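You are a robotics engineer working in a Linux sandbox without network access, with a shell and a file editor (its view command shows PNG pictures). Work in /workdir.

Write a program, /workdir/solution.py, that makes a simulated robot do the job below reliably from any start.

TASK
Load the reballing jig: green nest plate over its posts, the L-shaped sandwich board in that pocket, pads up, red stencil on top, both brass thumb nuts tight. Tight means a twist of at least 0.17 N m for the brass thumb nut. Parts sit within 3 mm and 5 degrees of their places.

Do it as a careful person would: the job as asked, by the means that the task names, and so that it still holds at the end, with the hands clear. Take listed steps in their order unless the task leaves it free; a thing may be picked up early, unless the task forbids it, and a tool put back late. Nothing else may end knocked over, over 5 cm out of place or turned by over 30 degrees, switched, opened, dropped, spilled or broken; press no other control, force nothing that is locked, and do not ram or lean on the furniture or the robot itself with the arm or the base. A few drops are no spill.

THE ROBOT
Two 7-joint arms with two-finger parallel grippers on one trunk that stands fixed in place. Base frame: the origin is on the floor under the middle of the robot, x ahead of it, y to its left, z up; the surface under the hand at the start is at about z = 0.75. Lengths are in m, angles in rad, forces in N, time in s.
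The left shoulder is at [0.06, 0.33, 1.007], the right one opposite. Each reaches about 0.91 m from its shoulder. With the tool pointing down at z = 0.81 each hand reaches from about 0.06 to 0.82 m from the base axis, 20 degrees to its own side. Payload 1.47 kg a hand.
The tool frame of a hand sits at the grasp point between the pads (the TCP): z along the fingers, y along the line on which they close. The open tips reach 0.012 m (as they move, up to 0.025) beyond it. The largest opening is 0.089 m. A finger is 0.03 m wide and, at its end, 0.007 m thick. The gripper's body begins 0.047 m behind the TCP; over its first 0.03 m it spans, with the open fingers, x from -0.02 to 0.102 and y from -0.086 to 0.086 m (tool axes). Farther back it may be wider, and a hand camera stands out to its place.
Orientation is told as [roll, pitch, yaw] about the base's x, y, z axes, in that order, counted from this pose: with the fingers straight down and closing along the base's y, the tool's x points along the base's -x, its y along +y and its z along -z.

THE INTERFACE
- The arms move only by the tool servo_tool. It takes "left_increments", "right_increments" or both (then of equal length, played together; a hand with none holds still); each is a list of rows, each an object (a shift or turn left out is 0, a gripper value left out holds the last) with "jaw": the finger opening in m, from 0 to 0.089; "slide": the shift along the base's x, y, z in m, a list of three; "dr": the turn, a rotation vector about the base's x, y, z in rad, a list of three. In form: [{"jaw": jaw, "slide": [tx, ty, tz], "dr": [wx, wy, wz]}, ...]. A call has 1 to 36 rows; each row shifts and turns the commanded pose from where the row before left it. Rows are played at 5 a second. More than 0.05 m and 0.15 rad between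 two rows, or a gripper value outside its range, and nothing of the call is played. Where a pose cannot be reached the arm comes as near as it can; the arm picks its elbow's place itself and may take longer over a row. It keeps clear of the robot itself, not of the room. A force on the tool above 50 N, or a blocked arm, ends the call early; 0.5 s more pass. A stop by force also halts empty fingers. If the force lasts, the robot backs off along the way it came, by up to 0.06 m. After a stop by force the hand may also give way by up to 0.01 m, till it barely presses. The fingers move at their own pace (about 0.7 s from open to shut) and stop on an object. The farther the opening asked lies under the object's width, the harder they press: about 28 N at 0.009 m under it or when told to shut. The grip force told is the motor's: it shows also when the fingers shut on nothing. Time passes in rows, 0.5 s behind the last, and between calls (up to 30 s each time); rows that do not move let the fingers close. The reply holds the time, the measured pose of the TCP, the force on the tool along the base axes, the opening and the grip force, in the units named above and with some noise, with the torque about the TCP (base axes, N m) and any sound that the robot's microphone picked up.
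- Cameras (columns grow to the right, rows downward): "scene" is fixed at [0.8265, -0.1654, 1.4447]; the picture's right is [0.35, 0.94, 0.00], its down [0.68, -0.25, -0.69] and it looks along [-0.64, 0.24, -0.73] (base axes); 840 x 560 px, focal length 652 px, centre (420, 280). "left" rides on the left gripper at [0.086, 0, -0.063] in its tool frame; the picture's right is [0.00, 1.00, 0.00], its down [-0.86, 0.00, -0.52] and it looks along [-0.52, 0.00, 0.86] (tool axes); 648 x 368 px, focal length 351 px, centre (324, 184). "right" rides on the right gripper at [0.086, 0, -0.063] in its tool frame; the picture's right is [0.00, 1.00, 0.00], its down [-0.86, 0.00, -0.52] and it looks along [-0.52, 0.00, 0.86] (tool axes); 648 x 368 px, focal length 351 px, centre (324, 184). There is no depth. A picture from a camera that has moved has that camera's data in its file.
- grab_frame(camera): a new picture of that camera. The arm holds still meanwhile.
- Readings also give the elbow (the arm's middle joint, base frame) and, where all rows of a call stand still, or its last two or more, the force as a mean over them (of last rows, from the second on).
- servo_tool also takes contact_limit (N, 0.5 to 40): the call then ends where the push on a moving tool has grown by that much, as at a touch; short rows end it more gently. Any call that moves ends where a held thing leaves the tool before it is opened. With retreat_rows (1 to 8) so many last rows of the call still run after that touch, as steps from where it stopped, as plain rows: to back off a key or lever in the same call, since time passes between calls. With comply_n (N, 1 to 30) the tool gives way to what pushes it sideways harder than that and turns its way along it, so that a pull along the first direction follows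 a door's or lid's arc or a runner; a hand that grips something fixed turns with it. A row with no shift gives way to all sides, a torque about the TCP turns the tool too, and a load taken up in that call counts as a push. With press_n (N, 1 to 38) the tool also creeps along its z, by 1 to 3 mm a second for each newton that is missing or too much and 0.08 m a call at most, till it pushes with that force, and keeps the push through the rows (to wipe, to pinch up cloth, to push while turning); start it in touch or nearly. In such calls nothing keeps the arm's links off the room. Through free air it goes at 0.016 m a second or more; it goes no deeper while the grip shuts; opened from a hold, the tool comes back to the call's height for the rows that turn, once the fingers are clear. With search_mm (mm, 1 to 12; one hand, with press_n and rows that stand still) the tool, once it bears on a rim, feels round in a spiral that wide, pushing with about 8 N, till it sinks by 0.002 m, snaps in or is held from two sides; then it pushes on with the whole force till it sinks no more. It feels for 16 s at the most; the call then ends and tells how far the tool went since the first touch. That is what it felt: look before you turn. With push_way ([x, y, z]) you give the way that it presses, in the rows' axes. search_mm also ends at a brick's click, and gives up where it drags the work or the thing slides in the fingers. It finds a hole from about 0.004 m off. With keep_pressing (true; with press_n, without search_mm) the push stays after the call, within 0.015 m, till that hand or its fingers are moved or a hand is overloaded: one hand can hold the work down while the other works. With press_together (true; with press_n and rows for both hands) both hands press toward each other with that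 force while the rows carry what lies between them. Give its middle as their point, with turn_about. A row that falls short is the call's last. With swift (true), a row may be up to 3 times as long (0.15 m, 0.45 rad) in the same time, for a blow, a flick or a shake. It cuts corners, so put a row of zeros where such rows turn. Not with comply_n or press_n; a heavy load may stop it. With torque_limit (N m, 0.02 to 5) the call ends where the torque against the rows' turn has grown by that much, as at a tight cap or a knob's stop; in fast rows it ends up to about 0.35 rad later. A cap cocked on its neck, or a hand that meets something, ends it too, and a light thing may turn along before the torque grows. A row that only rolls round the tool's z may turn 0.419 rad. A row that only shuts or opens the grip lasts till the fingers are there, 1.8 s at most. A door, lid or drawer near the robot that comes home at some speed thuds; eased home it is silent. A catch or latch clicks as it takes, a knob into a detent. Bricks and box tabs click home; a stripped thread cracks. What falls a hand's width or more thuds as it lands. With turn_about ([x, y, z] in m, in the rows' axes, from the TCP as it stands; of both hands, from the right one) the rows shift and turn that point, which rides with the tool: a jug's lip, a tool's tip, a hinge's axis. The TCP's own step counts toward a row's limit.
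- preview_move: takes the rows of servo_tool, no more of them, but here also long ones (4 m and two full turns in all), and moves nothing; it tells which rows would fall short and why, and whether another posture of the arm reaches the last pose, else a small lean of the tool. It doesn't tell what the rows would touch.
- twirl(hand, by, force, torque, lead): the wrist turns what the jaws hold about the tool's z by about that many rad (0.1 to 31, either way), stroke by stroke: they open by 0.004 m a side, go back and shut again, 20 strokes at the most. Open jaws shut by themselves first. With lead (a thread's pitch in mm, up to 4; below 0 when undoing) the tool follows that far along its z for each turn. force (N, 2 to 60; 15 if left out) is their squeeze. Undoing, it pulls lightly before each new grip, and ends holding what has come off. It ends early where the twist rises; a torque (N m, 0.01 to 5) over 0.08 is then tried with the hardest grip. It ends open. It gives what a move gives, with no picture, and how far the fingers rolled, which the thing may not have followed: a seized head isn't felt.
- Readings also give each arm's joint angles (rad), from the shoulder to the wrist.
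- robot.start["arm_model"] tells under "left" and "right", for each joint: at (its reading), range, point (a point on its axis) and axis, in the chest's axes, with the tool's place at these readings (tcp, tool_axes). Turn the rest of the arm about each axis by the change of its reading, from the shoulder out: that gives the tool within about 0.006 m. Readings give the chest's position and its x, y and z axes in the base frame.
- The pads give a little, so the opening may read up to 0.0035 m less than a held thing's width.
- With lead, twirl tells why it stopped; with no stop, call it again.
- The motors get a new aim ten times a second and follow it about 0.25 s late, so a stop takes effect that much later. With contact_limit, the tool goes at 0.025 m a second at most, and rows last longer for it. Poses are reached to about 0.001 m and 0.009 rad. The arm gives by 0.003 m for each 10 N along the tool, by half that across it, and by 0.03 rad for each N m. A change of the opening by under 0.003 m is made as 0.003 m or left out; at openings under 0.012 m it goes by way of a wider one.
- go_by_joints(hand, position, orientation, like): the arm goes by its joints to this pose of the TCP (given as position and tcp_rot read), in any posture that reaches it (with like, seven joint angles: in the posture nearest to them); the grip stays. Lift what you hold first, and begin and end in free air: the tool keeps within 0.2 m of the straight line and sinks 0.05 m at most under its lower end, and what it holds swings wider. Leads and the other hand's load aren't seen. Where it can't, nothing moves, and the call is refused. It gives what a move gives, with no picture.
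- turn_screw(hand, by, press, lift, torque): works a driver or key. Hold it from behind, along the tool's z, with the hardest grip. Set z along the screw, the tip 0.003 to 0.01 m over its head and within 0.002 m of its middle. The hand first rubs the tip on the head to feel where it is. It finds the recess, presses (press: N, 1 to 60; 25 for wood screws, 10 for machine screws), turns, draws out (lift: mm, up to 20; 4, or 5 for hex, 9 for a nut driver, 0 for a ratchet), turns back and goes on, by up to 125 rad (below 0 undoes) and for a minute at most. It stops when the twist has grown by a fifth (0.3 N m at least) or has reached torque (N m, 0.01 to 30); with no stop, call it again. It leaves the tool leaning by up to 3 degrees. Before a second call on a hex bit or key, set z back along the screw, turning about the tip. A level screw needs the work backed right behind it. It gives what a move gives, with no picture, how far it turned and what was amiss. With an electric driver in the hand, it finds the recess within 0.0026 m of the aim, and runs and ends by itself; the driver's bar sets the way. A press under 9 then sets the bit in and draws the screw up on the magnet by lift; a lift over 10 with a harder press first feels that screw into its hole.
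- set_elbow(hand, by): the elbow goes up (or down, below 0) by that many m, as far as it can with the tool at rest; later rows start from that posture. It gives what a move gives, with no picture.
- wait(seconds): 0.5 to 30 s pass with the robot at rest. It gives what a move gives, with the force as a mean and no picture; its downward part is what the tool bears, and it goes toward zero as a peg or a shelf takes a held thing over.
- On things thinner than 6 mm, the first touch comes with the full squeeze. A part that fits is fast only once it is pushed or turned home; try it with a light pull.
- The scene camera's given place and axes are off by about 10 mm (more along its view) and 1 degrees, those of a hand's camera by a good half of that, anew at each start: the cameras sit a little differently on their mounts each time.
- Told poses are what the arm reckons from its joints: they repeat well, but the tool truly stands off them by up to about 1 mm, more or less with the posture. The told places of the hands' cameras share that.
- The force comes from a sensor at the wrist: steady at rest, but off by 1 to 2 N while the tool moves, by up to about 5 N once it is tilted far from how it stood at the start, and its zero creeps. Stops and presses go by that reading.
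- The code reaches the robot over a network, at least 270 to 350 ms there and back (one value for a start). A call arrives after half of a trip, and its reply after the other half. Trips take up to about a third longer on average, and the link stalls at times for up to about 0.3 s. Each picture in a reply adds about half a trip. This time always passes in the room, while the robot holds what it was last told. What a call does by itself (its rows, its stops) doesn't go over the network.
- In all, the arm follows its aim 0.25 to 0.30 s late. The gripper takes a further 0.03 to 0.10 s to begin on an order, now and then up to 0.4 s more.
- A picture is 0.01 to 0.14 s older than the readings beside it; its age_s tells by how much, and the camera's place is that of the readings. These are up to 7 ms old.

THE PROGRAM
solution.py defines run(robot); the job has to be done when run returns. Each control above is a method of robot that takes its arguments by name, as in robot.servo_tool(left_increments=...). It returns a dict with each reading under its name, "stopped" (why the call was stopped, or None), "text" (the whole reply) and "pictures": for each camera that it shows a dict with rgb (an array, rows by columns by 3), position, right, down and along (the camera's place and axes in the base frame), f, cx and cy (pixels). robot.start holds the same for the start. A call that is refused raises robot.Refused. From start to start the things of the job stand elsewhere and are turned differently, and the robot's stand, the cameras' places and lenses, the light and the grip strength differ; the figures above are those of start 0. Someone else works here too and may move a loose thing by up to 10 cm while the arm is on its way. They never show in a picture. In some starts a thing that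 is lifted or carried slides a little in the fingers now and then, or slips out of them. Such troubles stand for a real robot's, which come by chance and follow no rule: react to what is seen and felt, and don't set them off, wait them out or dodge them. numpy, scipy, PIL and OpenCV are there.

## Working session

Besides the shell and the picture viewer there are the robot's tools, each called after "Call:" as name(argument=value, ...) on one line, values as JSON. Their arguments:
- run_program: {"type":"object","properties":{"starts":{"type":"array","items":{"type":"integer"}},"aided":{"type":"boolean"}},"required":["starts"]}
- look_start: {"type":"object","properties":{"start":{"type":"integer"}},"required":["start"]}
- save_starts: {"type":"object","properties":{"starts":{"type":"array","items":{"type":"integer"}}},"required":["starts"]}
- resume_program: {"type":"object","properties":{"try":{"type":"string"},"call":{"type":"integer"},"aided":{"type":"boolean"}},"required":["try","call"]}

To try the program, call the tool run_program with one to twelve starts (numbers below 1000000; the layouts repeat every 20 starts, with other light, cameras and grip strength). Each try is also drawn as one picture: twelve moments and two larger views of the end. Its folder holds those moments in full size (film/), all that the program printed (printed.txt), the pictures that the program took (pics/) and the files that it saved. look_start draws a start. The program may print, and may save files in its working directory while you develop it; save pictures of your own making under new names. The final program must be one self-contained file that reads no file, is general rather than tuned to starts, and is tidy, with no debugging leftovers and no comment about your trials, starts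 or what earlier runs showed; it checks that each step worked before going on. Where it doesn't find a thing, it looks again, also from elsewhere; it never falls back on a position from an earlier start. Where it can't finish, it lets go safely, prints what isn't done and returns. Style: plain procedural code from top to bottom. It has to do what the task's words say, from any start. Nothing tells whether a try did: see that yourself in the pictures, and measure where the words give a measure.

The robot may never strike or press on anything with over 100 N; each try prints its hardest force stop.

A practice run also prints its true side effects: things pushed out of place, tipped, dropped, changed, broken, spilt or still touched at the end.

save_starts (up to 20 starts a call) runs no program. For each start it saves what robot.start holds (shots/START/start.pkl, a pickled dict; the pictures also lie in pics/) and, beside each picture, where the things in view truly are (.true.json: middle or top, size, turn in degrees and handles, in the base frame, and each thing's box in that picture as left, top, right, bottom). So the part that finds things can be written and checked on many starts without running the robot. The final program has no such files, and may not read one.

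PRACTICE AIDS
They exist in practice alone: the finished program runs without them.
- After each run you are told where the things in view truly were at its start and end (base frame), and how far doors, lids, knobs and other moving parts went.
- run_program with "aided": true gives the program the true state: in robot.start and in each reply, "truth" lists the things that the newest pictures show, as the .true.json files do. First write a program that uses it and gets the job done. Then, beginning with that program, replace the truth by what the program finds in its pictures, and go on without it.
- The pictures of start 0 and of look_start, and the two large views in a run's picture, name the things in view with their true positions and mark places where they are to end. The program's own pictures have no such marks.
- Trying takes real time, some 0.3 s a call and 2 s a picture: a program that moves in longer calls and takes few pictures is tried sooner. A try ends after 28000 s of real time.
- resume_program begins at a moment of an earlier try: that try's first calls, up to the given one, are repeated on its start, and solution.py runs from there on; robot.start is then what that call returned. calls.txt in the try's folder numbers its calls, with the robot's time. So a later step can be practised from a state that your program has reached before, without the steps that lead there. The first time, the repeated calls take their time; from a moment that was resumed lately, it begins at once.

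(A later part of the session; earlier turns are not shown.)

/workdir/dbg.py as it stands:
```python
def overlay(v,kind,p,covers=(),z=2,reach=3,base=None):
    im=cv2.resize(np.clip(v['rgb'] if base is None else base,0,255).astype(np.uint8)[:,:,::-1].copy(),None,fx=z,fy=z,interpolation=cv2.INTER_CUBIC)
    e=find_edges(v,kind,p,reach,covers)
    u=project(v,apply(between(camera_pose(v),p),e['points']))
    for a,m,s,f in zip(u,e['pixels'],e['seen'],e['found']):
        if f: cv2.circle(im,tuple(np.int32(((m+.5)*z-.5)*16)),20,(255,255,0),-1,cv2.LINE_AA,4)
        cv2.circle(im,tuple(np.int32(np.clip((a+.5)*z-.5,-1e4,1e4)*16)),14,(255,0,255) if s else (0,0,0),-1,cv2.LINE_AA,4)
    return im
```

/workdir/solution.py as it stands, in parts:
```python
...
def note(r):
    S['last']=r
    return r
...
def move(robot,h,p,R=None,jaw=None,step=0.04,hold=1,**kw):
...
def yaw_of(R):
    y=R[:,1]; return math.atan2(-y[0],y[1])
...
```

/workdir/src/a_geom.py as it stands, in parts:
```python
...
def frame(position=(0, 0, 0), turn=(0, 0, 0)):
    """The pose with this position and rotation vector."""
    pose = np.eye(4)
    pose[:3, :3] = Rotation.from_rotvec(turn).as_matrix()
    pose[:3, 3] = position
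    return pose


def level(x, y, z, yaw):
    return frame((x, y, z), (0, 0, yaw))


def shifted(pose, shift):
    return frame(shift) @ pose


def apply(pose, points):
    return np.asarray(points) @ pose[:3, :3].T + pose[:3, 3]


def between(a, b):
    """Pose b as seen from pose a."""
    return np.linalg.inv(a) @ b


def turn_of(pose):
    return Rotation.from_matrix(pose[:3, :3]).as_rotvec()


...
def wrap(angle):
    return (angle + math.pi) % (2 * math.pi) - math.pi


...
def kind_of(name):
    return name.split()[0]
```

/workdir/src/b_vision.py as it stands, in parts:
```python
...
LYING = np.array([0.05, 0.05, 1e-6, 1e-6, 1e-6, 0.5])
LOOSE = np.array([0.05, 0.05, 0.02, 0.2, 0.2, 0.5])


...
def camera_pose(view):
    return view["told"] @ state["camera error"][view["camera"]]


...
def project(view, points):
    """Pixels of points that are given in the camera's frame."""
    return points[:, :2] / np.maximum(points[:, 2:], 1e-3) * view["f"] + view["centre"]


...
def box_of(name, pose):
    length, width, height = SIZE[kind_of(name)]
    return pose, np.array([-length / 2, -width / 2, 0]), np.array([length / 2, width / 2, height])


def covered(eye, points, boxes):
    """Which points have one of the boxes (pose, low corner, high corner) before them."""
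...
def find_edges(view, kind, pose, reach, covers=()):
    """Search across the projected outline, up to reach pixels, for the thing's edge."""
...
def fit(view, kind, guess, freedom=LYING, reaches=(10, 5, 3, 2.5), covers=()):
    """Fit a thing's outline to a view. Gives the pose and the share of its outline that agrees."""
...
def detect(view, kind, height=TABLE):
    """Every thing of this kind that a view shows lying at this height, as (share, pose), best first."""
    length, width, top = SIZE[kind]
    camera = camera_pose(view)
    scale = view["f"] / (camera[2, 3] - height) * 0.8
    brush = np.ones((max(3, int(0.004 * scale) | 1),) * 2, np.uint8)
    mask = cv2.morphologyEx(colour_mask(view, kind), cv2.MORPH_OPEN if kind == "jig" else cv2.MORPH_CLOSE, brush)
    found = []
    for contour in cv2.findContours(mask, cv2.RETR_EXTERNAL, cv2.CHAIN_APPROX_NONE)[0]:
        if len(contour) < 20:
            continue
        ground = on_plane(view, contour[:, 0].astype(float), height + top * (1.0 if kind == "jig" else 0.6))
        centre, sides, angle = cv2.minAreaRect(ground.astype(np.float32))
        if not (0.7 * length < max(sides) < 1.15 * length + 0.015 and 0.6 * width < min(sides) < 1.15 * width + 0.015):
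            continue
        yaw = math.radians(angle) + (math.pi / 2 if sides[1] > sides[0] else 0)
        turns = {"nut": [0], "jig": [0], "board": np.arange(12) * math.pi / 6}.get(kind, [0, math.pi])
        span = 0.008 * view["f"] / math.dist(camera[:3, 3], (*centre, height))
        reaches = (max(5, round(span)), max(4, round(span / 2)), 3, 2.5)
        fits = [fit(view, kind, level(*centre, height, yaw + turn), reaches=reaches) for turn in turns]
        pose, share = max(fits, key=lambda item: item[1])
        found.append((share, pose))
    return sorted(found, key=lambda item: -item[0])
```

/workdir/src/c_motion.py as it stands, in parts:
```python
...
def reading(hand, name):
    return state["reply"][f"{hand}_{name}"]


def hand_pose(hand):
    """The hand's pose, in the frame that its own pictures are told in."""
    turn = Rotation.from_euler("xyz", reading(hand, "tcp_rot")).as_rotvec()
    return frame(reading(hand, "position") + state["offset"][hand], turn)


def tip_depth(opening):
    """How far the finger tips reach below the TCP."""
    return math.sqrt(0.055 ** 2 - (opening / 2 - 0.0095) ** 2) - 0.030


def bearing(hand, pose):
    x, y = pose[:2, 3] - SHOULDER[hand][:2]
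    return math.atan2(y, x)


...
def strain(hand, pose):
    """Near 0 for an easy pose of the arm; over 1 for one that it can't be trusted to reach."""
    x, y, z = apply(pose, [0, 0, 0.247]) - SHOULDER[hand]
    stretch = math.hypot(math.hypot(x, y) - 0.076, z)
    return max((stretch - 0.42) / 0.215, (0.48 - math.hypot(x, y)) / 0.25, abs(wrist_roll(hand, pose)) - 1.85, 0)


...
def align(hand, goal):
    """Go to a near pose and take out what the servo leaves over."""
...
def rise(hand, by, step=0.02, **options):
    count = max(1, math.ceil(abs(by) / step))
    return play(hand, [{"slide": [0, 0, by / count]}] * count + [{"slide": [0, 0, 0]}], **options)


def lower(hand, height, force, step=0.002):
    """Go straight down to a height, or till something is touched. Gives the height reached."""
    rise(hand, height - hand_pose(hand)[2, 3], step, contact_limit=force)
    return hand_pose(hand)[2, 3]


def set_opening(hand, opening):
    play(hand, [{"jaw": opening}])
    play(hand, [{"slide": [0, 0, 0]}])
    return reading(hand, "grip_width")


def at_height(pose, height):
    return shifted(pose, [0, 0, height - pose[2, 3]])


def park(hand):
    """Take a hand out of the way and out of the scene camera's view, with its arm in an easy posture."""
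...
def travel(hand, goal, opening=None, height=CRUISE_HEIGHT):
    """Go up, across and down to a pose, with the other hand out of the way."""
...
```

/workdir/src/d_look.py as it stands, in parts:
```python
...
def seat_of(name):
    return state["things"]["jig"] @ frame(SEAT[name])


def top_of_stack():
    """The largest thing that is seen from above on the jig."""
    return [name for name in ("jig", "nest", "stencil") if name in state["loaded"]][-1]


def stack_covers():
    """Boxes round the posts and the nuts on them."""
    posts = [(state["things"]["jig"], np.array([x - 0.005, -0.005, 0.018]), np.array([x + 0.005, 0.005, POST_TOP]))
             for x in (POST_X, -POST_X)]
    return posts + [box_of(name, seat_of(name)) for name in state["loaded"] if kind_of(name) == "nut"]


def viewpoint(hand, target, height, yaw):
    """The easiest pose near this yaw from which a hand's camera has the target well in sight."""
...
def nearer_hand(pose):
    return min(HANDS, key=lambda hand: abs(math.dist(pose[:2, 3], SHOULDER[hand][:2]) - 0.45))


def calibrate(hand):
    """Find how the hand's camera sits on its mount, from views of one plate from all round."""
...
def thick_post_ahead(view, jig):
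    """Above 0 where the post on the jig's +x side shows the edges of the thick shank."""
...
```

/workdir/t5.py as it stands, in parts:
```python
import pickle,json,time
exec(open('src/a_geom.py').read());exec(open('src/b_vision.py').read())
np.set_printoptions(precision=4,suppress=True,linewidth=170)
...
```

View /workdir/v/a.png

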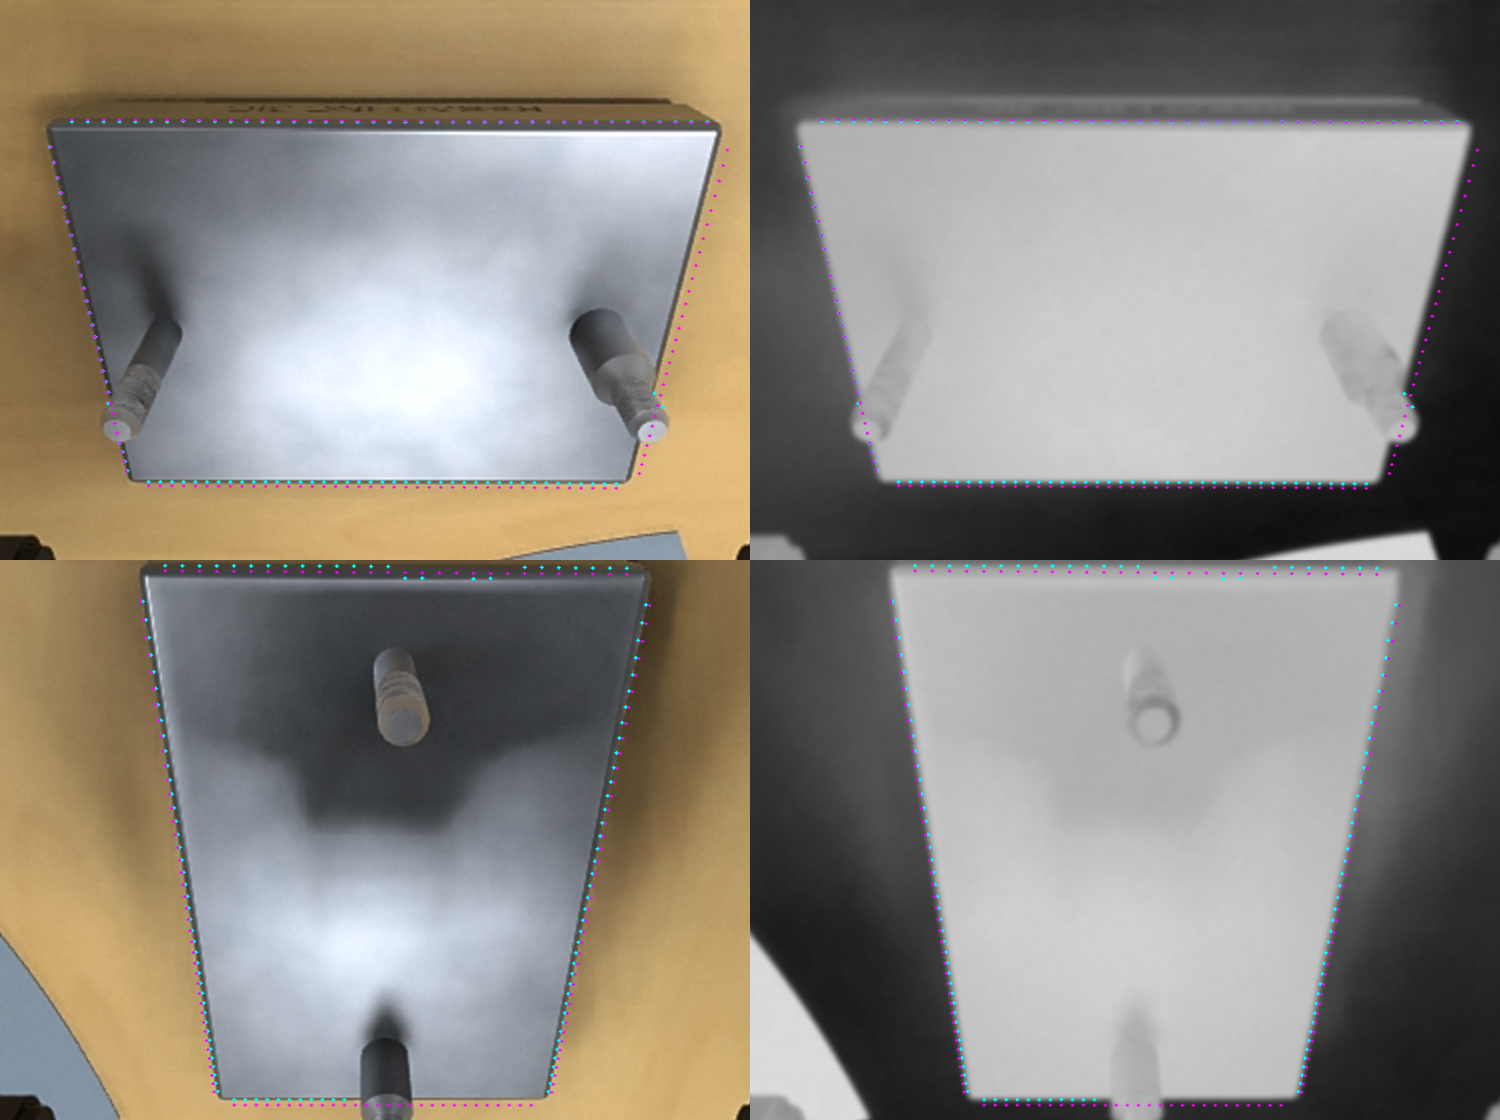

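```bash
cd /workdir; python - <<'E'
s=open('src/b_vision.py').read()
s=s.replace('''LOOSE = np.array([0.05, 0.05, 0.02, 0.2, 0.2, 0.5])
''','''LEVEL = np.array([0.05, 0.05, 0.003, 1e-6, 1e-6, 0.5])
LOOSE = np.array([0.05, 0.05, 0.02, 0.2, 0.2, 0.5])
''')
s=s.replace('''        fits = [fit(view, kind, level(*centre, height, yaw + turn), reaches=reaches) for turn in turns]
        pose, share = max(fits, key=lambda item: item[1])
        found.append((share, pose))
''','''        fits = [fit(view, kind, level(*centre, height, yaw + turn), LEVEL, reaches) for turn in turns]
        pose, share = max(fits, key=lambda item: item[1])
        ray = pose[:3, 3] - camera[:3, 3]
        found.append((share, shifted(pose, ray * (height - pose[2, 3]) / ray[2])))
''')
open('src/b_vision.py','w').write(s)
E
cat > src/e_find.py <<'E'


# ---------------------------------------------------------------- finding things

def sightings(view, name):
    """Where a view shows a loose thing of this name's kind, the likeliest first."""
    kind, things = kind_of(name), state["things"]
    eye = camera_pose(view)[:3, 3]
    mounted = [(pose, low - 0.012, high + 0.012) for pose, low, high in
               (box_of(other, seat_of(other)) for other in state["loaded"] if kind_of(other) == kind != "jig")]
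    kit = [pose for other, pose in things.items() if other != name]
    found = []
    for share, pose in detect(view, kind):
        remote = max(0, min((gap(pose, other) for other in kit), default=0) - 0.2)
        refuted = any(gap(pose, place) < 0.03 for other, place in state["refuted"] if other == kind)
        if share - 2 * remote > 0.45 and not refuted and not covered(eye, pose[None, :3, 3], mounted)[0]:
            found.append((share - 2 * remote, pose))
    return [pose for _, pose in sorted(found, key=lambda item: -item[0])]


def record(name, pose):
    """Keep a new pose. The jig's outline doesn't tell its ends apart, so they stay as they were."""
    before = state["things"].get(name)
    if name == "jig" and before is not None and abs(wrap(yaw_of(pose) - yaw_of(before))) > math.pi / 2:
        pose = pose @ level(0, 0, 0, math.pi)
    state["things"][name] = pose


def take_stock(view, names):
    """Record the named loose things that a view shows. Gives the names that it doesn't."""
    missing = []
    for name in names:
        others = [pose for other, pose in state["things"].items()
                  if other != name and kind_of(other) == kind_of(name) and other not in state["loaded"]]
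        poses = sightings(view, name)
        for other in others:
            if len(poses) > 1 or any(gap(pose, other) < 0.03 for pose in poses):
                poses.remove(min(poses, key=lambda pose: gap(pose, other)))
        if poses:
            record(name, poses[0])
        else:
            missing.append(name)
    return missing


def survey(names):
    """Find the named things from afar: by the scene camera, then by the hands' cameras from several places."""
    for hand in HANDS:
        park(hand)
    missing = take_stock(look("scene"), names)
    for x, y in ((0.42, 0.1), (0.42, -0.1), (0.58, 0.15), (0.58, -0.15), (0.35, 0.28), (0.35, -0.28)):
        for roll in (-1.6, 1.6):
            if not missing:
                return
            hand, target = HANDS[y < 0], frame((x, y, TABLE))
            travel(hand, viewpoint(hand, target, 1.0, bearing(hand, target) + math.pi + roll), WIDE_OPEN)
            missing = take_stock(look(hand), missing)
    if missing:
        raise RuntimeError("I can't find the " + " or the ".join(missing))


def prepare(hand):
    """Calibrate a hand's camera before its first use."""
    for _ in range(4):
        if hand in state["calibrated"]:
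            return
        if calibrate(hand):
            state["calibrated"].add(hand)
        else:
            survey([name for name in ("nest", "stencil") if name not in state["loaded"]])
    raise RuntimeError(f"I can't calibrate the {hand} camera")


def measure(view, name):
    """Update a loose thing from a hand's view. Gives how far it lies from where it was known, or None."""
    before = state["things"][name]
    guesses = [before] + sorted(sightings(view, name), key=lambda pose: gap(pose, before))[:1]
    pose, share = max((fit(view, kind_of(name), guess, reaches=(6, 3, 2.5)) for guess in guesses), key=lambda item: item[1])
    DEBUG("measure", name, view, pose, share)
    if share < 0.6:
        return None
    record(name, pose)
    corner = np.array(SIZE[kind_of(name)]) / 2 * (kind_of(name) != "nut")
    return max(gap(pose, before), math.dist(apply(state["things"][name], corner), apply(before, corner)))


def locate(hand, name, yaw):
    """Look at a loose thing from above, and look for it anew till it is where it is expected."""
    prepare(hand)
    for _ in range(6):
        travel(hand, viewpoint(hand, state["things"][name], CRUISE_HEIGHT, yaw), WIDE_OPEN)
        view = look(hand)
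        moved = measure(view, name)
        if moved is None:
            survey([name])
        elif moved < 0.04:
            return view
    raise RuntimeError(f"I can't make out the {name}")


def inspect_jig():
    """Measure the bare jig and tell its thick post from its thin one."""
    hand, vote = nearer_hand(state["things"]["jig"]), 0.0
    for turn in (0.3, 0.9, -0.5, -1.2):
        locate(hand, "jig", bearing(hand, state["things"]["jig"]) + math.pi + turn)
        jig = state["things"]["jig"]
        travel(hand, viewpoint(hand, jig, CARRY_HEIGHT, yaw_of(hand_pose(hand))))
        view = look(hand)
        if measure(view, "jig") is not None:
            vote += thick_post_ahead(view, state["things"]["jig"])
        if abs(vote) > 0.7:
            break
    print(f"vote {vote:.2f}")
    if vote < 0:
        state["things"]["jig"] = state["things"]["jig"] @ level(0, 0, 0, math.pi)
E
cat > src/f_handle.py <<'E'


# ---------------------------------------------------------------- handling

# Where a thing is gripped along its x, how wide it is there, and how far over its underside the tips stay.
GRIP = {"jig": (0.0, 0.074, 0.005), "nest": (0.0, 0.055, 0.001), "stencil": (0.0, 0.0556, 0.001),
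        "board": (0.009, 0.030, 0.0016), "nut": (0.0, 0.024, 0.004)}
JAW_PLAY = 0.012
SQUEEZE = 0.010


def grips(name):
    """The poses in which a hand can hold a thing, in the thing's frame."""
    x, width, tips = GRIP[kind_of(name)]
    count = 24 if kind_of(name) == "nut" else 2
    return [level(x, 0, tips + tip_depth(width), 2 * math.pi * k / count) for k in range(count)]


def finger_room(name, pose):
    """The least level distance from the open fingers of a hand in this pose to any other thing of the kit."""
    inner = (GRIP[kind_of(name)][1] + JAW_PLAY) / 2
    points = apply(pose, [(x, side * y, 0) for x in np.linspace(-0.015, 0.015, 5)
                          for y in (inner, inner + 0.01) for side in (1, -1)])
    room = 1.0
    for other, place in state["things"].items():
        if other != name and (other == "jig" or other not in state["loaded"]):
            local = abs(apply(np.linalg.inv(place), points)[:, :2])
            if kind_of(other) == "nut":
                room = min(room, np.linalg.norm(local, axis=1).min() - SIZE["nut"][0] / 2)
            else:
                outside = local - np.array(SIZE[kind_of(other)][:2]) / 2
                room = min(room, (np.linalg.norm(np.maximum(outside, 0), axis=1) + np.minimum(outside.max(axis=1), 0)).min())
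    return room


def choose_grip(name, goal):
    """The hand and grip that best suit both ends of the way, with the camera over the low, known part of the bench."""
    pose = state["things"][name]
    middle = np.mean([place[:2, 3] for place in state["things"].values()], axis=0) - [0.05, 0]
    options = []
    for hand in HANDS:
        for grip in grips(name):
            start = pose @ grip
            end = shifted(start, goal[:3, 3] - pose[:3, 3]) if kind_of(name) == "nut" else goal @ grip
            strains = [strain(hand, at_height(place, CARRY_HEIGHT)) for place in (start, end)]
            if max(strains) > 1:
                continue
            outreach = math.dist(apply(start, CAMERA_ON_HAND)[:2], middle) - math.dist(start[:2, 3], middle)
            crowding = max(0, 0.008 - finger_room(name, start))
            failures = sum(gap(start, place) < 0.02 and abs(wrap(yaw_of(start) - yaw_of(place))) < 0.5
                           for place in state["failed grips"])
            options.append((sum(value ** 3 for value in strains) + 12 * outreach + 400 * crowding + 3 * failures, hand, grip))
    return min(options, key=lambda option: option[0], default=(0, None, None))[1:]


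def holds(hand, name):
    return abs(reading(hand, "grip_width") - GRIP[kind_of(name)][1] + 0.001) < 0.004


def pick(hand, name, grip):
    """Take a loose thing off the bench. Gives its pose in the hand, or None."""
    _, width, tips = GRIP[kind_of(name)]
    opening = width + JAW_PLAY
    touch = TABLE + tip_depth(opening)
    for clearance in (0.045, 0.02):
        travel(hand, at_height(state["things"][name] @ grip, touch + clearance), opening) if clearance > 0.03 else \
            move(hand, at_height(state["things"][name] @ grip, touch + clearance))
        moved = measure(look(hand), name)
        if moved is None or moved > 0.01:
            return None
    align(hand, at_height(state["things"][name] @ grip, touch + 0.016))
    height = lower(hand, touch - 0.005, 3.0, 0.0015)
    DEBUG("touch", height - touch, reading(hand, "contact_force"))
    if height > touch + 0.003:
        print(f"Something is under the fingers beside the {name}.")
        state["failed grips"].append(hand_pose(hand))
        return None
    align(hand, at_height(state["things"][name] @ grip, height + tips + tip_depth(width) - tip_depth(opening)))
    if measure(look(hand), name) is None:
        return None
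    set_opening(hand, width - SQUEEZE)
    held = between(hand_pose(hand), state["things"][name])
    held[1, 3] = 0
    DEBUG("gripped", reading(hand, "grip_width"), reading(hand, "grasp_force"), reading(hand, "contact_force"), held[:3, 3])
    if not holds(hand, name):
        set_opening(hand, opening)
        return None
    rise(hand, CARRY_HEIGHT - hand_pose(hand)[2, 3], 0.015)
    return held if holds(hand, name) else None


def pose_in_hand(view, hand, name, held):
    """Measure how a thing sits in the fingers; None if it isn't there."""
    if not holds(hand, name):
        return None
    freedom = [0.005, 0.001, 0.003, 0.002, 0.002 if kind_of(name) == "nut" else 0.1, 0.01]
    pose, share = fit(view, kind_of(name), hand_pose(hand) @ held, np.array(freedom), (20, 10, 5, 3, 2.5))
    DEBUG("in hand", name, view, pose, share, between(hand_pose(hand), pose))
    return between(hand_pose(hand), pose) if share > 0.4 else None


def measure_stack(view, covers=()):
    """Update the jig's pose from the top of its stack. Gives how far it lies from where it was known, or None."""
    name = top_of_stack()
    before = seat_of(name)
    pose, share = fit(view, name, before, reaches=(14, 7, 3, 2.5), covers=stack_covers() + list(covers))
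    DEBUG("stack", name, view, pose, share, between(before, pose), stack_covers() + list(covers))
    if share < 0.55:
        return None
    state["things"]["jig"] = pose @ np.linalg.inv(frame(SEAT[name]))
    return math.dist(apply(pose, [0.05, 0, 0]), apply(before, [0.05, 0, 0]))


def seated_hand(name, held, yaw):
    """The hand's pose that puts a held thing in its seat. A nut is taken there with the hand at this yaw."""
    seat = seat_of(name)
    if kind_of(name) == "nut":
        return level(*seat[:3, 3], yaw) @ frame(-held[:3, 3])
    return seat @ np.linalg.inv(held)


def bring_over(hand, name, held, height):
    """Carry a held thing to just over its seat, with its underside at this height on the jig. Gives its pose in the hand."""
    yaw = yaw_of(hand_pose(hand))
    if kind_of(name) == "nut":
        yaw = bearing(hand, seat_of(name)) + math.pi
    aside = -0.03 if kind_of(name) == "nut" else 0.018
    hover = at_height(seated_hand(name, held, yaw) @ frame((aside, 0, 0)), CARRY_HEIGHT)
    if not travel(hand, hover, height=CARRY_HEIGHT):
        return None
    view = look(hand)
    held = pose_in_hand(view, hand, name, held)
    if held is None:
        return None
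    pose, low, high = box_of(name, hand_pose(hand) @ held)
    if measure_stack(view, [(pose, low - 0.002, high + 0.002)]) is None:
        raise RuntimeError("stack lost")
    above = [0, 0, height - SEAT[name][2]]
    move(hand, at_height(seated_hand(name, held, yaw), CARRY_HEIGHT))
    for _ in range(4):
        align(hand, shifted(seated_hand(name, held, yaw), above))
        before, held = held, pose_in_hand(look(hand), hand, name, held)
        if held is None or math.dist(held[:2, 3], before[:2, 3]) < 0.0004:
            return held
    return held


def is_seated(hand, name):
    """Look whether a plate or the board lies flat in its seat."""
    move(hand, at_height(hand_pose(hand), CARRY_HEIGHT - 0.01), WIDE_OPEN)
    view = look(hand)
    pose, share = fit(view, name, seat_of(name), LOOSE, covers=stack_covers())
    off = between(seat_of(name), pose)
    DEBUG("seated", name, view, pose, share, off, stack_covers())
    return share > 0.55 and np.linalg.norm(off[:3, 3]) < 0.002 and np.linalg.norm(turn_of(off)) < 0.04


def load(name):
    """Put a plate or the board in its seat."""
    for _ in range(8):
        hand, grip = choose_grip(name, seat_of(name))
        if hand is None:
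            raise RuntimeError(f"I can't reach the {name}")
        locate(hand, name, yaw_of(state["things"][name] @ grip))
        if abs(wrap(yaw_of(state["things"][name] @ grip) - yaw_of(hand_pose(hand)))) > 1.0:
            continue
        held = pick(hand, name, grip)
        if held is None:
            continue
        held = bring_over(hand, name, held, 0.029 if name == "board" else POST_TOP + 0.003)
        if held is None:
            raise RuntimeError("lost it")
        seat = seated_hand(name, held, 0)[2, 3]
        height = lower(hand, seat - 0.004, 10.0, 0.0015)
        DEBUG("lowered", name, height - seat, reading(hand, "contact_force"), reading(hand, "moment"), state["reply"]["stopped"])
        if height - seat > 0.0015:
            raise RuntimeError("jam")
        set_opening(hand, GRIP[name][1] + 0.008)
        rise(hand, 0.02)
        if is_seated(hand, name):
            state["loaded"].append(name)
            print(f"The {name} is in its place.")
            return
        raise RuntimeError("not seated")
    raise RuntimeError(f"the {name} isn't in its place")


def fasten(name):
    """Screw a nut onto its post."""
    for _ in range(8):
        hand, grip = choose_grip(name, seat_of(name))
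        if hand is None:
            raise RuntimeError(f"I can't reach the {name}")
        locate(hand, name, yaw_of(state["things"][name] @ grip))
        held = pick(hand, name, grip)
        if held is None:
            continue
        held = bring_over(hand, name, held, POST_TOP + 0.003)
        if held is None:
            raise RuntimeError("lost it")
        seat = seated_hand(name, held, 0)[2, 3]
        height = lower(hand, seat, 4.0, 0.001)
        DEBUG("lowered", name, height - seat, reading(hand, "contact_force"), reading(hand, "moment"), state["reply"]["stopped"])
        for _ in range(5):
            reply = note(state["robot"].twirl(hand=hand, by=19, force=20, torque=0.22, lead=1.0))
            DEBUG("twirl", hand_pose(hand)[2, 3] - seat, reply["stopped"], reply["text"])
            look(hand)
            if reply["stopped"] or hand_pose(hand)[2, 3] - seat < 0.0003:
                break
        set_opening(hand, 0.04)
        rise(hand, 0.04)
        look(hand)
        state["loaded"].append(name)
        return


def run(robot):
    state.update({"robot": robot, "reply": robot.start, "things": {}, "loaded": ["jig"], "refuted": [], "failed grips": [],
                  "parked": set(), "calibrated": set(), "offset": {hand: np.zeros(3) for hand in HANDS},
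                  "camera error": {camera: np.eye(4) for camera in HANDS + ("scene",)}})
    try:
        survey(["nest", "stencil", "jig", "board", "nut 1", "nut 2"])
        inspect_jig()
        for name in ("nest", "board", "stencil"):
            load(name)
        for name in ("nut 1", "nut 2"):
            fasten(name)
        for hand in HANDS:
            park(hand)
    except (RuntimeError, robot.Refused) as trouble:
        print("Stopped:", trouble)
E
cat > dev.py <<'E'


import pickle as _pk
np.set_printoptions(precision=4, suppress=True, linewidth=200)
_n = [0]
def _p(pose):
    return "%s %s" % (np.round(pose[:3, 3] * 1000, 1), np.round(np.degrees(turn_of(pose)), 2))
def DEBUG(tag, *a):
    t = "[%.0f]" % state["reply"]["time"]
    if len(a) > 3 and isinstance(a[1], dict):
        name, view, pose, share = a[:4]
        _n[0] += 1
        print(t, "#%d" % _n[0], tag, name, view["camera"], _p(pose), "share %.2f" % share, "| " + _p(a[4]) if len(a) > 4 else "")
        covers = a[5] if len(a) > 5 else ()
        cv2.imwrite("o%03d.jpg" % _n[0], overlay(view, kind_of(name), pose, covers))
    else:
        print(t, tag, *[np.round(x, 4) if isinstance(x, float) else x for x in a])
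_look, _views = look, []
def look(camera):
    v = _look(camera)
    _views.append({k: (np.float16(x) if k == "rgb" else x) for k, x in v.items() if k != "mixes"} | {"error": state["camera error"][camera].copy(), "time": state["reply"]["time"], "hand": hand_pose(camera) if camera in HANDS else None})
    return v
_run = run
def run(robot):
    try:
        _run(robot)
    finally:
        for h in HANDS:
            print("camera", h, _p(state["camera error"][h]), state["offset"][h])
        _pk.dump(_views, open("views.pkl", "wb"))
E
cat > build.sh <<'E'
#!/bin/bash
cd /workdir
if [ "$1" = final ]; then cat src/*.py | grep -v '^ *DEBUG(' > solution.py; else cat src/*.py dbg.py dev.py > solution.py; fi
python -c "import ast;ast.parse(open('solution.py').read())" && python -m pyflakes solution.py 2>/dev/null; wc -l solution.py
E
chmod +x build.sh; ./build.sh
```

```text
920 solution.py
```

Call:
run_program(starts=[0], aided=true)

```text
start 0: the program ran to its end; ended at 212 s after 124 calls; force stops 0; side effects: none; picture: runs/007_start0/film.png
truly, at the start (base frame, m): green nest plate middle [0.326, 0.09, 0.755], turned -95.0 degrees; sandwich board middle [0.456, -0.174, 0.752], turned -45.0 degrees; red stencil middle [0.296, -0.083, 0.754], turned -177.0 degrees; brass thumb nut middle [0.257, 0.042, 0.757], turned -71.0 degrees; brass thumb nut middle [0.425, 0.125, 0.757], turned 32.0 degrees; drinking glass middle [0.512, 0.305, 0.793], turned 90.0 degrees; reballing jig middle [0.415, 0.02, 0.774], turned -90.0 degrees; battery charger plug middle [0.58, 0.39, 0.806], turned 0.0 degrees; polishing cloth middle [0.564, 0.056, 0.75], its own corners [[0.649, 0.016, 0.751], [0.603, 0.136, 0.75], [0.482, 0.096, 0.751], [0.528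, -0.024, 0.75]], 100% lying open; board brush middle [0.54, -0.178, 0.753], turned 121.0 degrees; battery charger cord middle [0.655, 0.293, 0.759]; spare battery middle [0.695, 0.225, 0.752], turned 86.0 degrees; spare battery middle [0.7, 0.145, 0.752], turned 93.0 degrees; press weight middle [0.615, -0.24, 0.776], turned 66.0 degrees; steel parts dish middle [0.615, -0.065, 0.758], turned 90.0 degrees
truly, at the end (base frame, m): green nest plate middle [0.416, 0.02, 0.773], turned -90.0 degrees; sandwich board middle [0.411, 0.02, 0.778], turned -90.0 degrees; red stencil middle [0.296, -0.083, 0.754], turned -177.0 degrees; brass thumb nut middle [0.257, 0.042, 0.757], turned -71.0 degrees; brass thumb nut middle [0.425, 0.125, 0.757], turned 32.0 degrees; reballing jig middle [0.415, 0.02, 0.774], turned -90.0 degrees; polishing cloth middle [0.564, 0.056, 0.75], its own corners [[0.649, 0.016, 0.751], [0.603, 0.136, 0.75], [0.482, 0.096, 0.751], [0.528, -0.024, 0.75]], 100% lying open; steel parts dish middle [0.615, -0.065, 0.758], turned 90.0 degrees; board brush middle [0.54, -0.178, 0.753], turned 121.0 degrees; drinking glass middle [0.512, 0.305, 0.793], turned 90.0 degrees; spare battery middle [0.7, 0.145, 0.752], turned 93.0 degrees; spare battery middle [0.695, 0.225, 0.752], turned 86.0 degrees; battery charger cord middle [0.655, 0.293, 0.759]; battery charger plug middle [0.58, 0.39, 0.806], turned 0.0 degrees
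   -0.0239]
[76] #7 in hand nest left [414.5  36.  816.8] [ 0.63 -0.37 90.9 ] share 0.97 | [ -0.3   0.5 -23.3] [ 0.16 -0.64  0.32]
[76] #8 stack jig left [415.2  18.6 750. ] [-0.   -0.   90.65] share 1.00 | [-0. -0. -0.] [ 0.   -0.    0.19]
[80] #9 in hand nest left [415.7  18.3 799.6] [-0.2  -0.03 90.48] share 0.94 | [ -0.3   0.4 -23.3] [ 0.14 -0.58  0.3 ]
[86] lowered nest 0.0005 [-0.9, -0.1, 0.4] [-0.09, 0.02, -0.02] stopped in row 25 (left hand): the force on the tool changed by as much as was asked; the commanded pose now lies on the row's line, as far along as the tool got
[91] #10 seated nest left [416.   18.8 768.5] [ 0.02 -0.18 90.64] share 1.00 | [ 0.2 -0.7  0.5] [-0.1  -0.13 -0.01]
The nest is in its place.
The right camera fits its views to 0.47 px.
[131] #11 measure board right [ 457.  -173.1  750. ] [ -0.    -0.   133.91] share 0.62 
[134] #12 measure board right [ 456.6 -173.8  750. ] [ -0.     0.   133.13] share 0.74 
[136] #13 measure board right [ 456.5 -173.8  750. ] [ -0.     0.   134.24] share 0.71 
[141] touch 0.0005 [0.0, -0.5, 0.5]
[146] #14 measure board right [ 456.7 -174.2  750. ] [ -0.    0.  134.2] share 0.69 
[150] gripped 0.0201 0.1 [-0.3, -0.4, 6.3] [ 0.0088  0.     -0.0301]
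[156] #15 measure board right [ 456.7 -174.2  750. ] [ -0.     0.   133.16] share 0.60 
[170] #16 measure board right [ 457.4 -173.8  750. ] [ -0.     0.   133.39] share 0.66 
[174] #17 measure board right [ 456.8 -173.7  750. ] [ -0.     0.   133.14] share 0.69 
[176] #18 measure board right [ 456.5 -174.2  750. ] [ -0.     0.   133.29] share 0.71 
[184] touch 0.0001 [0.1, 0.0, 0.2]
[188] #19 measure board right [ 456.7 -174.4  750. ] [ -0.     0.   133.52] share 0.70 
[191] gripped 0.0299 26.2 [0.3, -0.2, 0.0] [ 0.0099  0.     -0.026 ]
[195] #20 in hand board right [419.7   0.3 812. ] [-5.35  5.27 90.52] share 0.61 | [ 10.8   4.  -27.6] [-11.22   0.17 179.62]
[195] #21 stack nest right [415.9  18.4 768. ] [-0.   -0.   89.63] share 0.96 | [-0.3 -0.7  0. ] [-0.   -0.   -1.02]
[203] #22 in hand board right [415.4  19.  778.2] [ 0.65 -0.14 89.21] share 0.67 | [ 11.    4.1 -27.7] [-11.15   0.13 179.35]
[206] lowered board 0.0006 [-1.8, -0.9, 8.1] [-0.22, 0.18, -0.06] None
[211] #23 seated board right [415.3  17.2 772. ] [ 0.05  6.26 89.11] share 0.82 | [-1.1  0.6 -2. ] [ 4.01  3.97 -0.44]
Stopped: not seated
camera left [ 1.2 -1.1 -0.6] [-0.19  0.03 -0.47] [ 0.0007 -0.0018  0.001 ]
camera right [-5.7 -3.  -0.2] [-0.28  0.44  0.37] [ 0.0007 -0.0004  0.0002]
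```

```bash
cd /workdir; head -20 runs/007_start0/printed.txt; ls runs/007_start0; cat > m.py <<'E'
import sys,cv2,numpy as np,glob
d=glob.glob('runs/%03d_*'%int(sys.argv[1]))[0]
ims=[cv2.imread('%s/o%03d.jpg'%(d,int(n))) for n in sys.argv[2:]]
ims=[cv2.resize(i,(972,552),interpolation=cv2.INTER_AREA) for i in ims]
if len(ims)%2 and len(ims)>1: ims.append(ims[0]*0)
cv2.imwrite('v/a.png',np.vstack([np.hstack(ims[i:i+2]) for i in range(0,len(ims),2)]))
E
python m.py 7 7 8 14 19 20 23
```

```text
The left camera fits its views to 0.46 px.
[47] #1 measure jig left [415.1  18.8 750. ] [-0.   -0.   90.55] share 0.99 
[49] #2 measure jig left [415.2  18.6 750. ] [-0.   -0.   90.47] share 0.96 
vote 0.76
[54] #3 measure nest left [325.6  88.2 750. ] [-0.    0.   85.03] share 0.86 
[57] #4 measure nest left [325.8  88.5 750. ] [ 0.   -0.   85.09] share 0.93 
[59] #5 measure nest left [325.7  88.1 750. ] [ 0.   -0.   85.11] share 0.74 
[68] touch 0.0017 [0.5, 0.4, 1.0]
[69] #6 measure nest left [325.7  88.  750. ] [ 0.   -0.   85.03] share 0.91 
[72] gripped 0.0551 26.7 [-0.6, 0.7, 1.6] [ 0.0001  0.     -0.0239]
[76] #7 in hand nest left [414.5  36.  816.8] [ 0.63 -0.37 90.9 ] share 0.97 | [ -0.3   0.5 -23.3] [ 0.16 -0.64  0.32]
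[76] #8 stack jig left [415.2  18.6 750. ] [-0.   -0.   90.65] share 1.00 | [-0. -0. -0.] [ 0.   -0.    0.19]
[80] #9 in hand nest left [415.7  18.3 799.6] [-0.2  -0.03 90.48] share 0.94 | [ -0.3   0.4 -23.3] [ 0.14 -0.58  0.3 ]
[86] lowered nest 0.0005 [-0.9, -0.1, 0.4] [-0.09, 0.02, -0.02] stopped in row 25 (left hand): the force on the tool changed by as much as was asked; the commanded pose now lies on the row's line, as far along as the tool got
[91] #10 seated nest left [416.   18.8 768.5] [ 0.02 -0.18 90.64] share 1.00 | [ 0.2 -0.7  0.5] [-0.1  -0.13 -0.01]
The nest is in its place.
The right camera fits its views to 0.47 px.
[131] #11 measure board right [ 457.  -173.1  750. ] [ -0.    -0.   133.91] share 0.62 
[134] #12 measure board right [ 456.6 -173.8  750. ] [ -0.     0.   133.13] share 0.74 
[136] #13 measure board right [ 456.5 -173.8  750. ] [ -0.     0.   134.24] share 0.71 
calls.txt
film
film.png
o001.jpg
o002.jpg
o003.jpg
o004.jpg
o005.jpg
o006.jpg
o007.jpg
o008.jpg
o009.jpg
o010.jpg
o011.jpg
o012.jpg
o013.jpg
o014.jpg
o015.jpg
o016.jpg
o017.jpg
o018.jpg
o019.jpg
o020.jpg
o021.jpg
o022.jpg
o023.jpg
pics
printed.txt
solution.py
views.pkl
```

View /workdir/v/a.png

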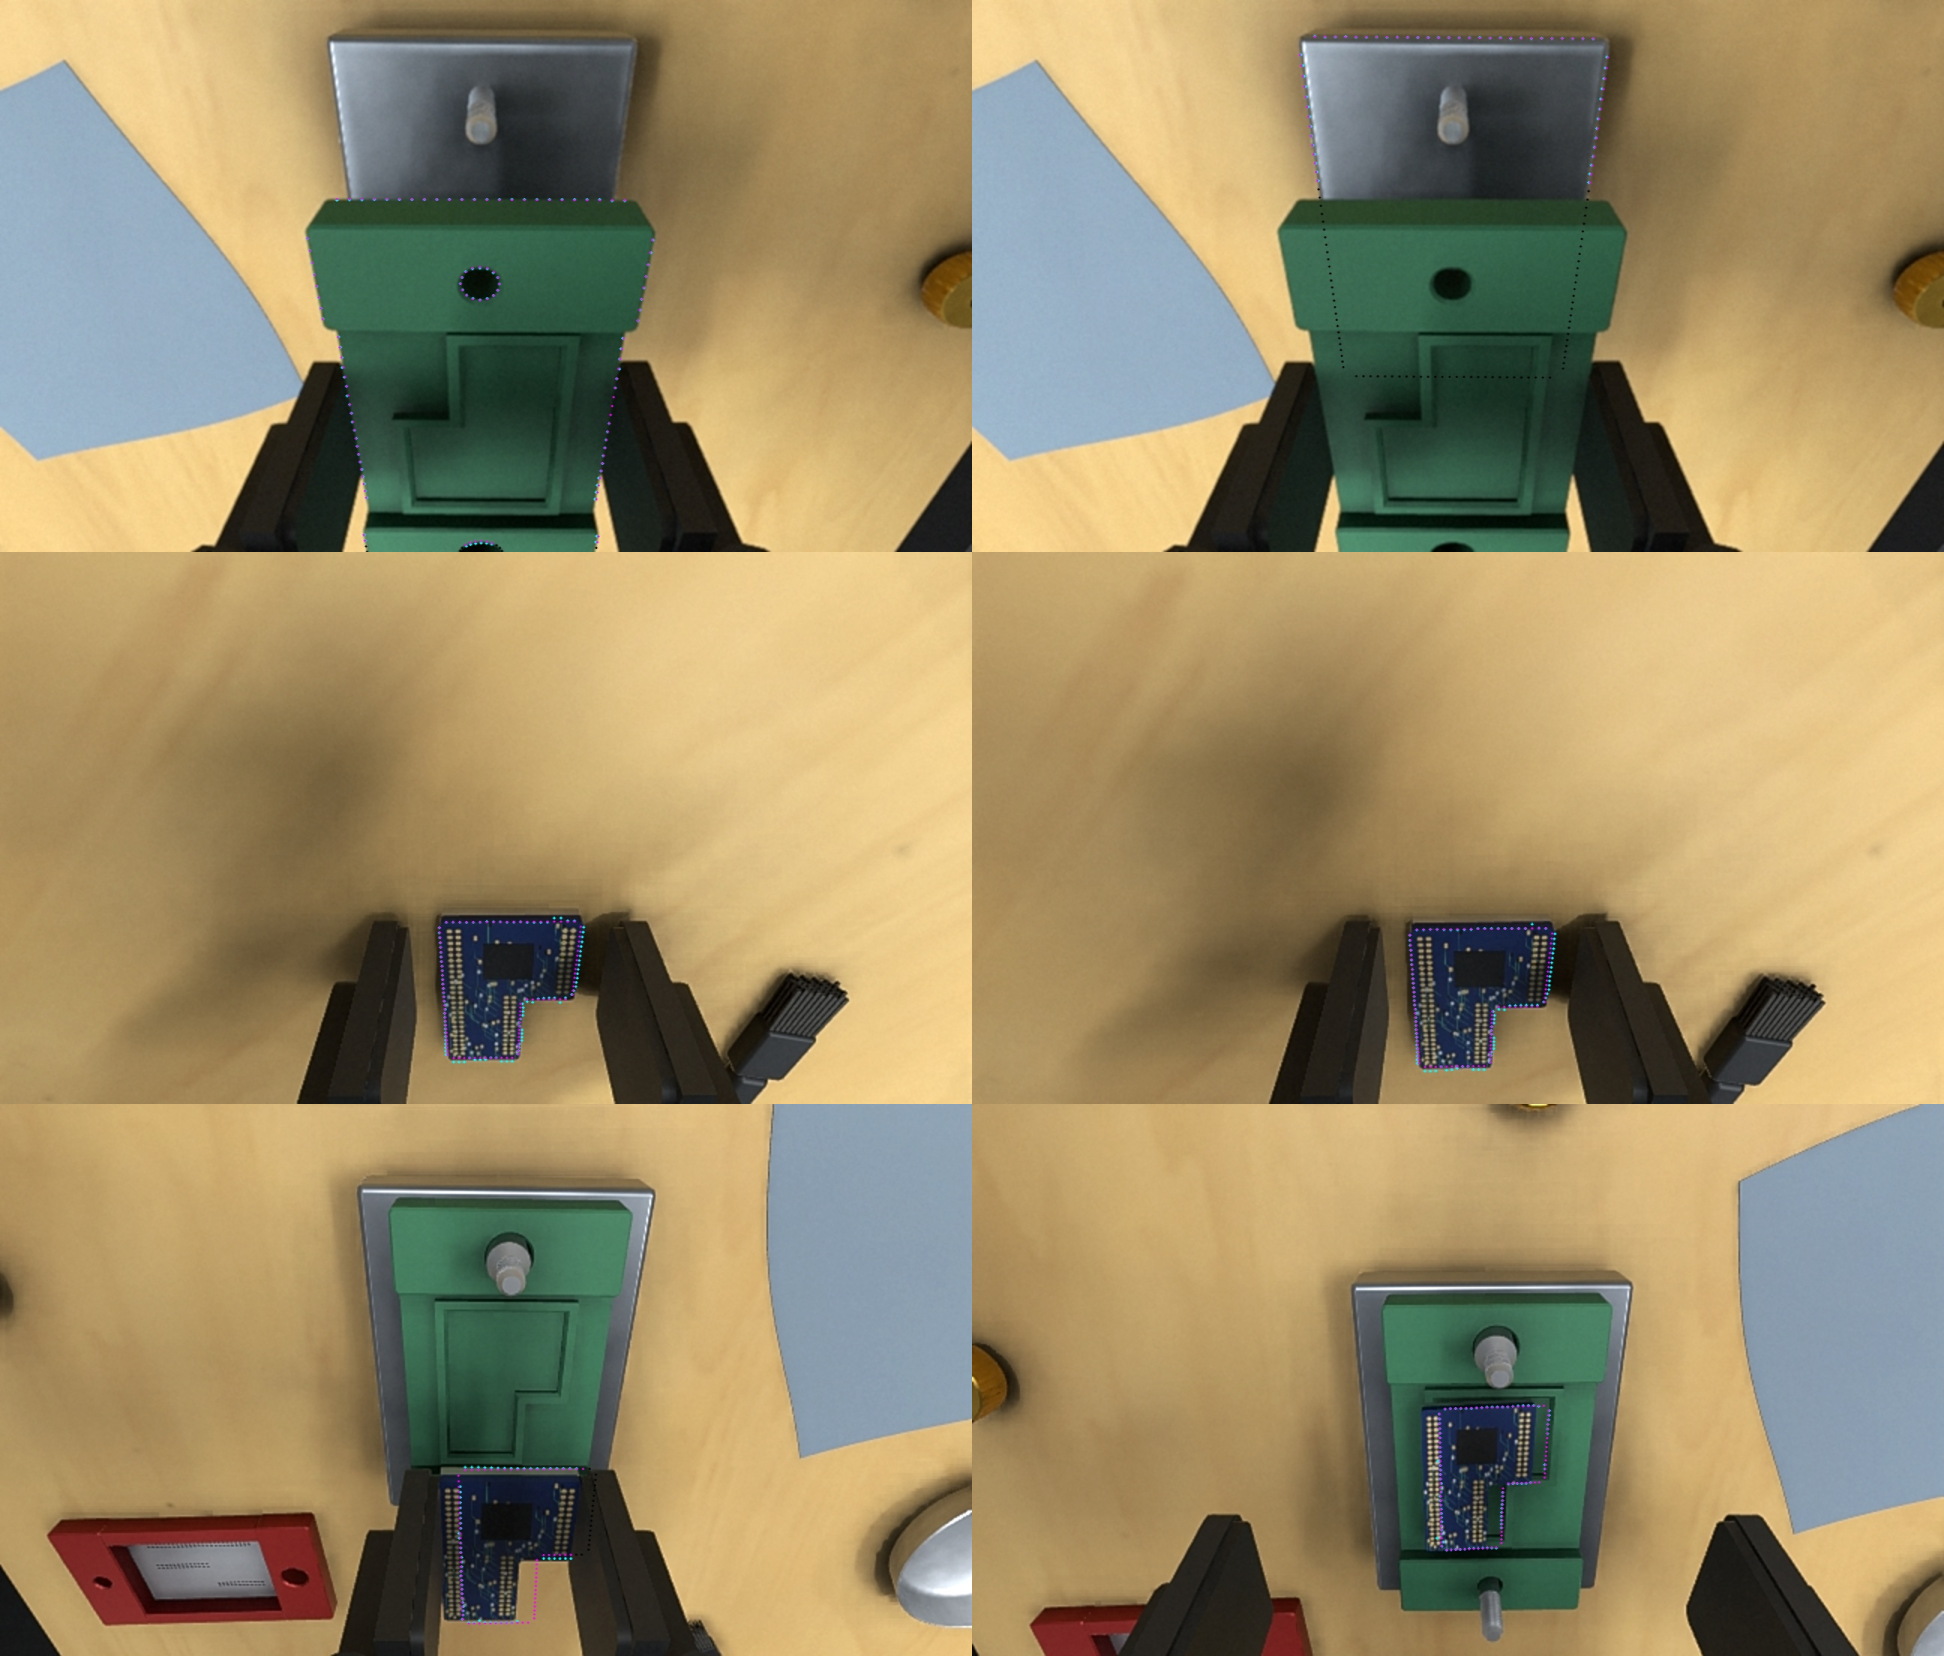

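```bash
cd /workdir; sed -n 75,100p runs/007_start0/calls.txt | cut -c1-260; cat > lib.py <<'E'
import pickle,glob
for f in sorted(glob.glob('src/*.py')): exec(open(f).read())
exec(open('dbg.py').read())
np.set_printoptions(precision=4,suppress=True,linewidth=200)
state['camera error']={c:np.eye(4) for c in ['scene','left','right']}
def DEBUG(*a): pass
def P(pose): return "%s %s" % (np.round(pose[:3, 3] * 1000, 1), np.round(np.degrees(turn_of(pose)), 2))
def views(n):
    V=pickle.load(open(glob.glob('runs/%03d_*'%n)[0]+'/views.pkl','rb'))
    for v in V:
        v['rgb']=np.float32(v['rgb']); v['mixes']={}
        state['camera error'][v['camera']]=v['error']
    return V
def crop(v,pose,half,z=5,img=None):
    u=project(v,apply(between(camera_pose(v),pose),[[0,0,0.003]]))[0]
    M=np.array([[z,0,half*z-(u[0]+.5)*z+z/2],[0,z,half*z-(u[1]+.5)*z+z/2]])
    im=np.clip(v['rgb'] if img is None else np.repeat(img[...,None],3,2),0,255).astype(np.uint8)[:,:,::-1]
    return cv2.warpAffine(np.ascontiguousarray(im),M,(2*half*z,2*half*z),flags=cv2.INTER_CUBIC),M
def mark(im,M,v,kind,p,covers=()):
    e=find_edges(v,kind,p,3,covers)
    u=project(v,apply(between(camera_pose(v),p),e['points']))
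    for a,m,s,f in zip(u,e['pixels'],e['seen'],e['found']):
        if f: cv2.circle(im,tuple(np.int32((M@[*m,1])*16)),28,(255,255,0),-1,cv2.LINE_AA,4)
        cv2.circle(im,tuple(np.int32((M@[*a,1])*16)),20,(255,0,255) if s else (0,0,0),-1,cv2.LINE_AA,4)
    return im
E
cat > t7.py <<'E'
exec(open('lib.py').read())
V=views(7)
for i,v in enumerate(V): print(i,v['camera'],v['time'],P(v['hand']) if v['hand'] is not None else '')
rows=[]
for i,p in ((23,level(.4565,-.1738,.75,np.radians(134))),(-3,None),(-1,level(.4115,.018,.776,np.radians(90)))):
    v=V[i]
    if p is None: p=v['hand']@level(.009,0,-.026,np.pi)
    a,M=crop(v,p,65); b,_=crop(v,p,65,img=mix(v,'board')*2.5+128)
    rows.append(np.vstack([a,b]))
cv2.imwrite('v/a.png',np.hstack(rows))
E
python t7.py
```

```text
75 138.1 s servo_tool
76 141.4 s servo_tool
77 142.7 s servo_tool
78 144.0 s servo_tool
79 145.2 s servo_tool
80 146.5 s servo_tool
81 146.8 s grab_frame
82 148.6 s servo_tool
83 149.7 s servo_tool
84 151.6 s servo_tool
85 152.7 s servo_tool
86 154.3 s servo_tool
87 155.8 s servo_tool
88 156.1 s grab_frame
89 157.6 s servo_tool
90 162.9 s servo_tool
91 164.3 s go_by_joints
92 164.6 s grab_frame
93 170.1 s servo_tool
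94 170.4 s grab_frame
95 172.7 s servo_tool
96 174.0 s servo_tool
97 174.3 s grab_frame
98 175.8 s servo_tool
99 176.2 s grab_frame
100 177.7 s servo_tool
0 scene 15.3 
1 left 19.4 [346.5  78.8 930.4] [  0.43  -0.32 138.83]
2 left 23.0 [326.   89.9 840.5] [   0.22    0.06 -147.48]
3 left 26.6 [320.6 113.8 919.3] [  0.14  -0.12 -78.9 ]
4 left 31.2 [325.5  90.  839.8] [  0.15  -0.27 172.17]
5 left 35.6 [317.7  62.9 929.9] [-0.1  -0.07 74.6 ]
6 left 39.2 [326.1  90.2 840. ] [0.29 0.17 0.52]
7 left 46.6 [431.5  18.4 899.6] [  0.08  -0.42 156.7 ]
8 left 48.6 [415.3  19.3 840.4] [  0.22   0.28 156.7 ]
9 left 53.9 [324.6  71.4 899.9] [-0.31  0.15 85.2 ]
10 left 57.4 [326.5  88.  814.9] [ 0.1   0.17 85.2 ]
11 left 59.2 [325.6  87.9 789.5] [-0.18 -0.08 85.08]
12 left 69.2 [325.7  87.9 774. ] [-0.27  0.01 85.08]
13 left 76.0 [415.   36.3 840.1] [ 0.    0.   90.58]
14 left 79.5 [416.   18.9 823. ] [-0.77  0.31 90.18]
15 left 90.8 [416.   18.4 829.5] [-0.59  0.13 90.41]
16 right 101.9 [314.1 -56.1 930.4] [  -0.     -0.   -132.93]
17 right 105.4 [297.  -89.7 839.7] [ -0.16   0.09 -59.87]
18 right 109.0 [272.7 -94.4 920.1] [0.23 0.02 8.71]
19 right 113.6 [296.6 -89.8 840. ] [   0.02    0.18 -100.1 ]
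20 right 118.0 [322.2 -98.9 930. ] [ -0.16   0.03 162.2 ]
21 right 121.6 [296.3 -89.8 840.4] [ 0.27 -0.   88.12]
22 right 131.1 [ 438.9 -154.4  899.7] [ -0.18   0.33 -44.58]
23 right 134.4 [ 451.2 -167.3  818.5] [ -0.12  -0.14 -46.07]
24 right 136.2 [ 450.3 -166.8  794.3] [  0.22  -0.09 -46.81]
25 right 146.5 [ 450.3 -167.6  777.5] [ -0.22  -0.23 -45.78]
26 right 155.8 [ 444.8 -161.   899.8] [ -0.26  -0.02 -45.89]
27 scene 164.3 
28 right 170.1 [ 437.9 -155.9  899.5] [ -0.06   0.15 -45.61]
29 right 174.0 [ 450.6 -168.   818.7] [  0.16  -0.07 -46.7 ]
30 right 175.8 [ 451.2 -166.4  793.9] [  0.27  -0.12 -46.7 ]
31 right 187.6 [ 450.1 -167.3  776. ] [  0.16   0.38 -46.7 ]
32 right 195.3 [415.5  10.9 839.7] [  0.4    0.23 -89.32]
33 right 202.7 [411.4  26.2 807.2] [  5.84   6.14 -90.37]
34 right 211.4 [410.6  25.7 830. ] [  5.62   5.83 -90.44]
```

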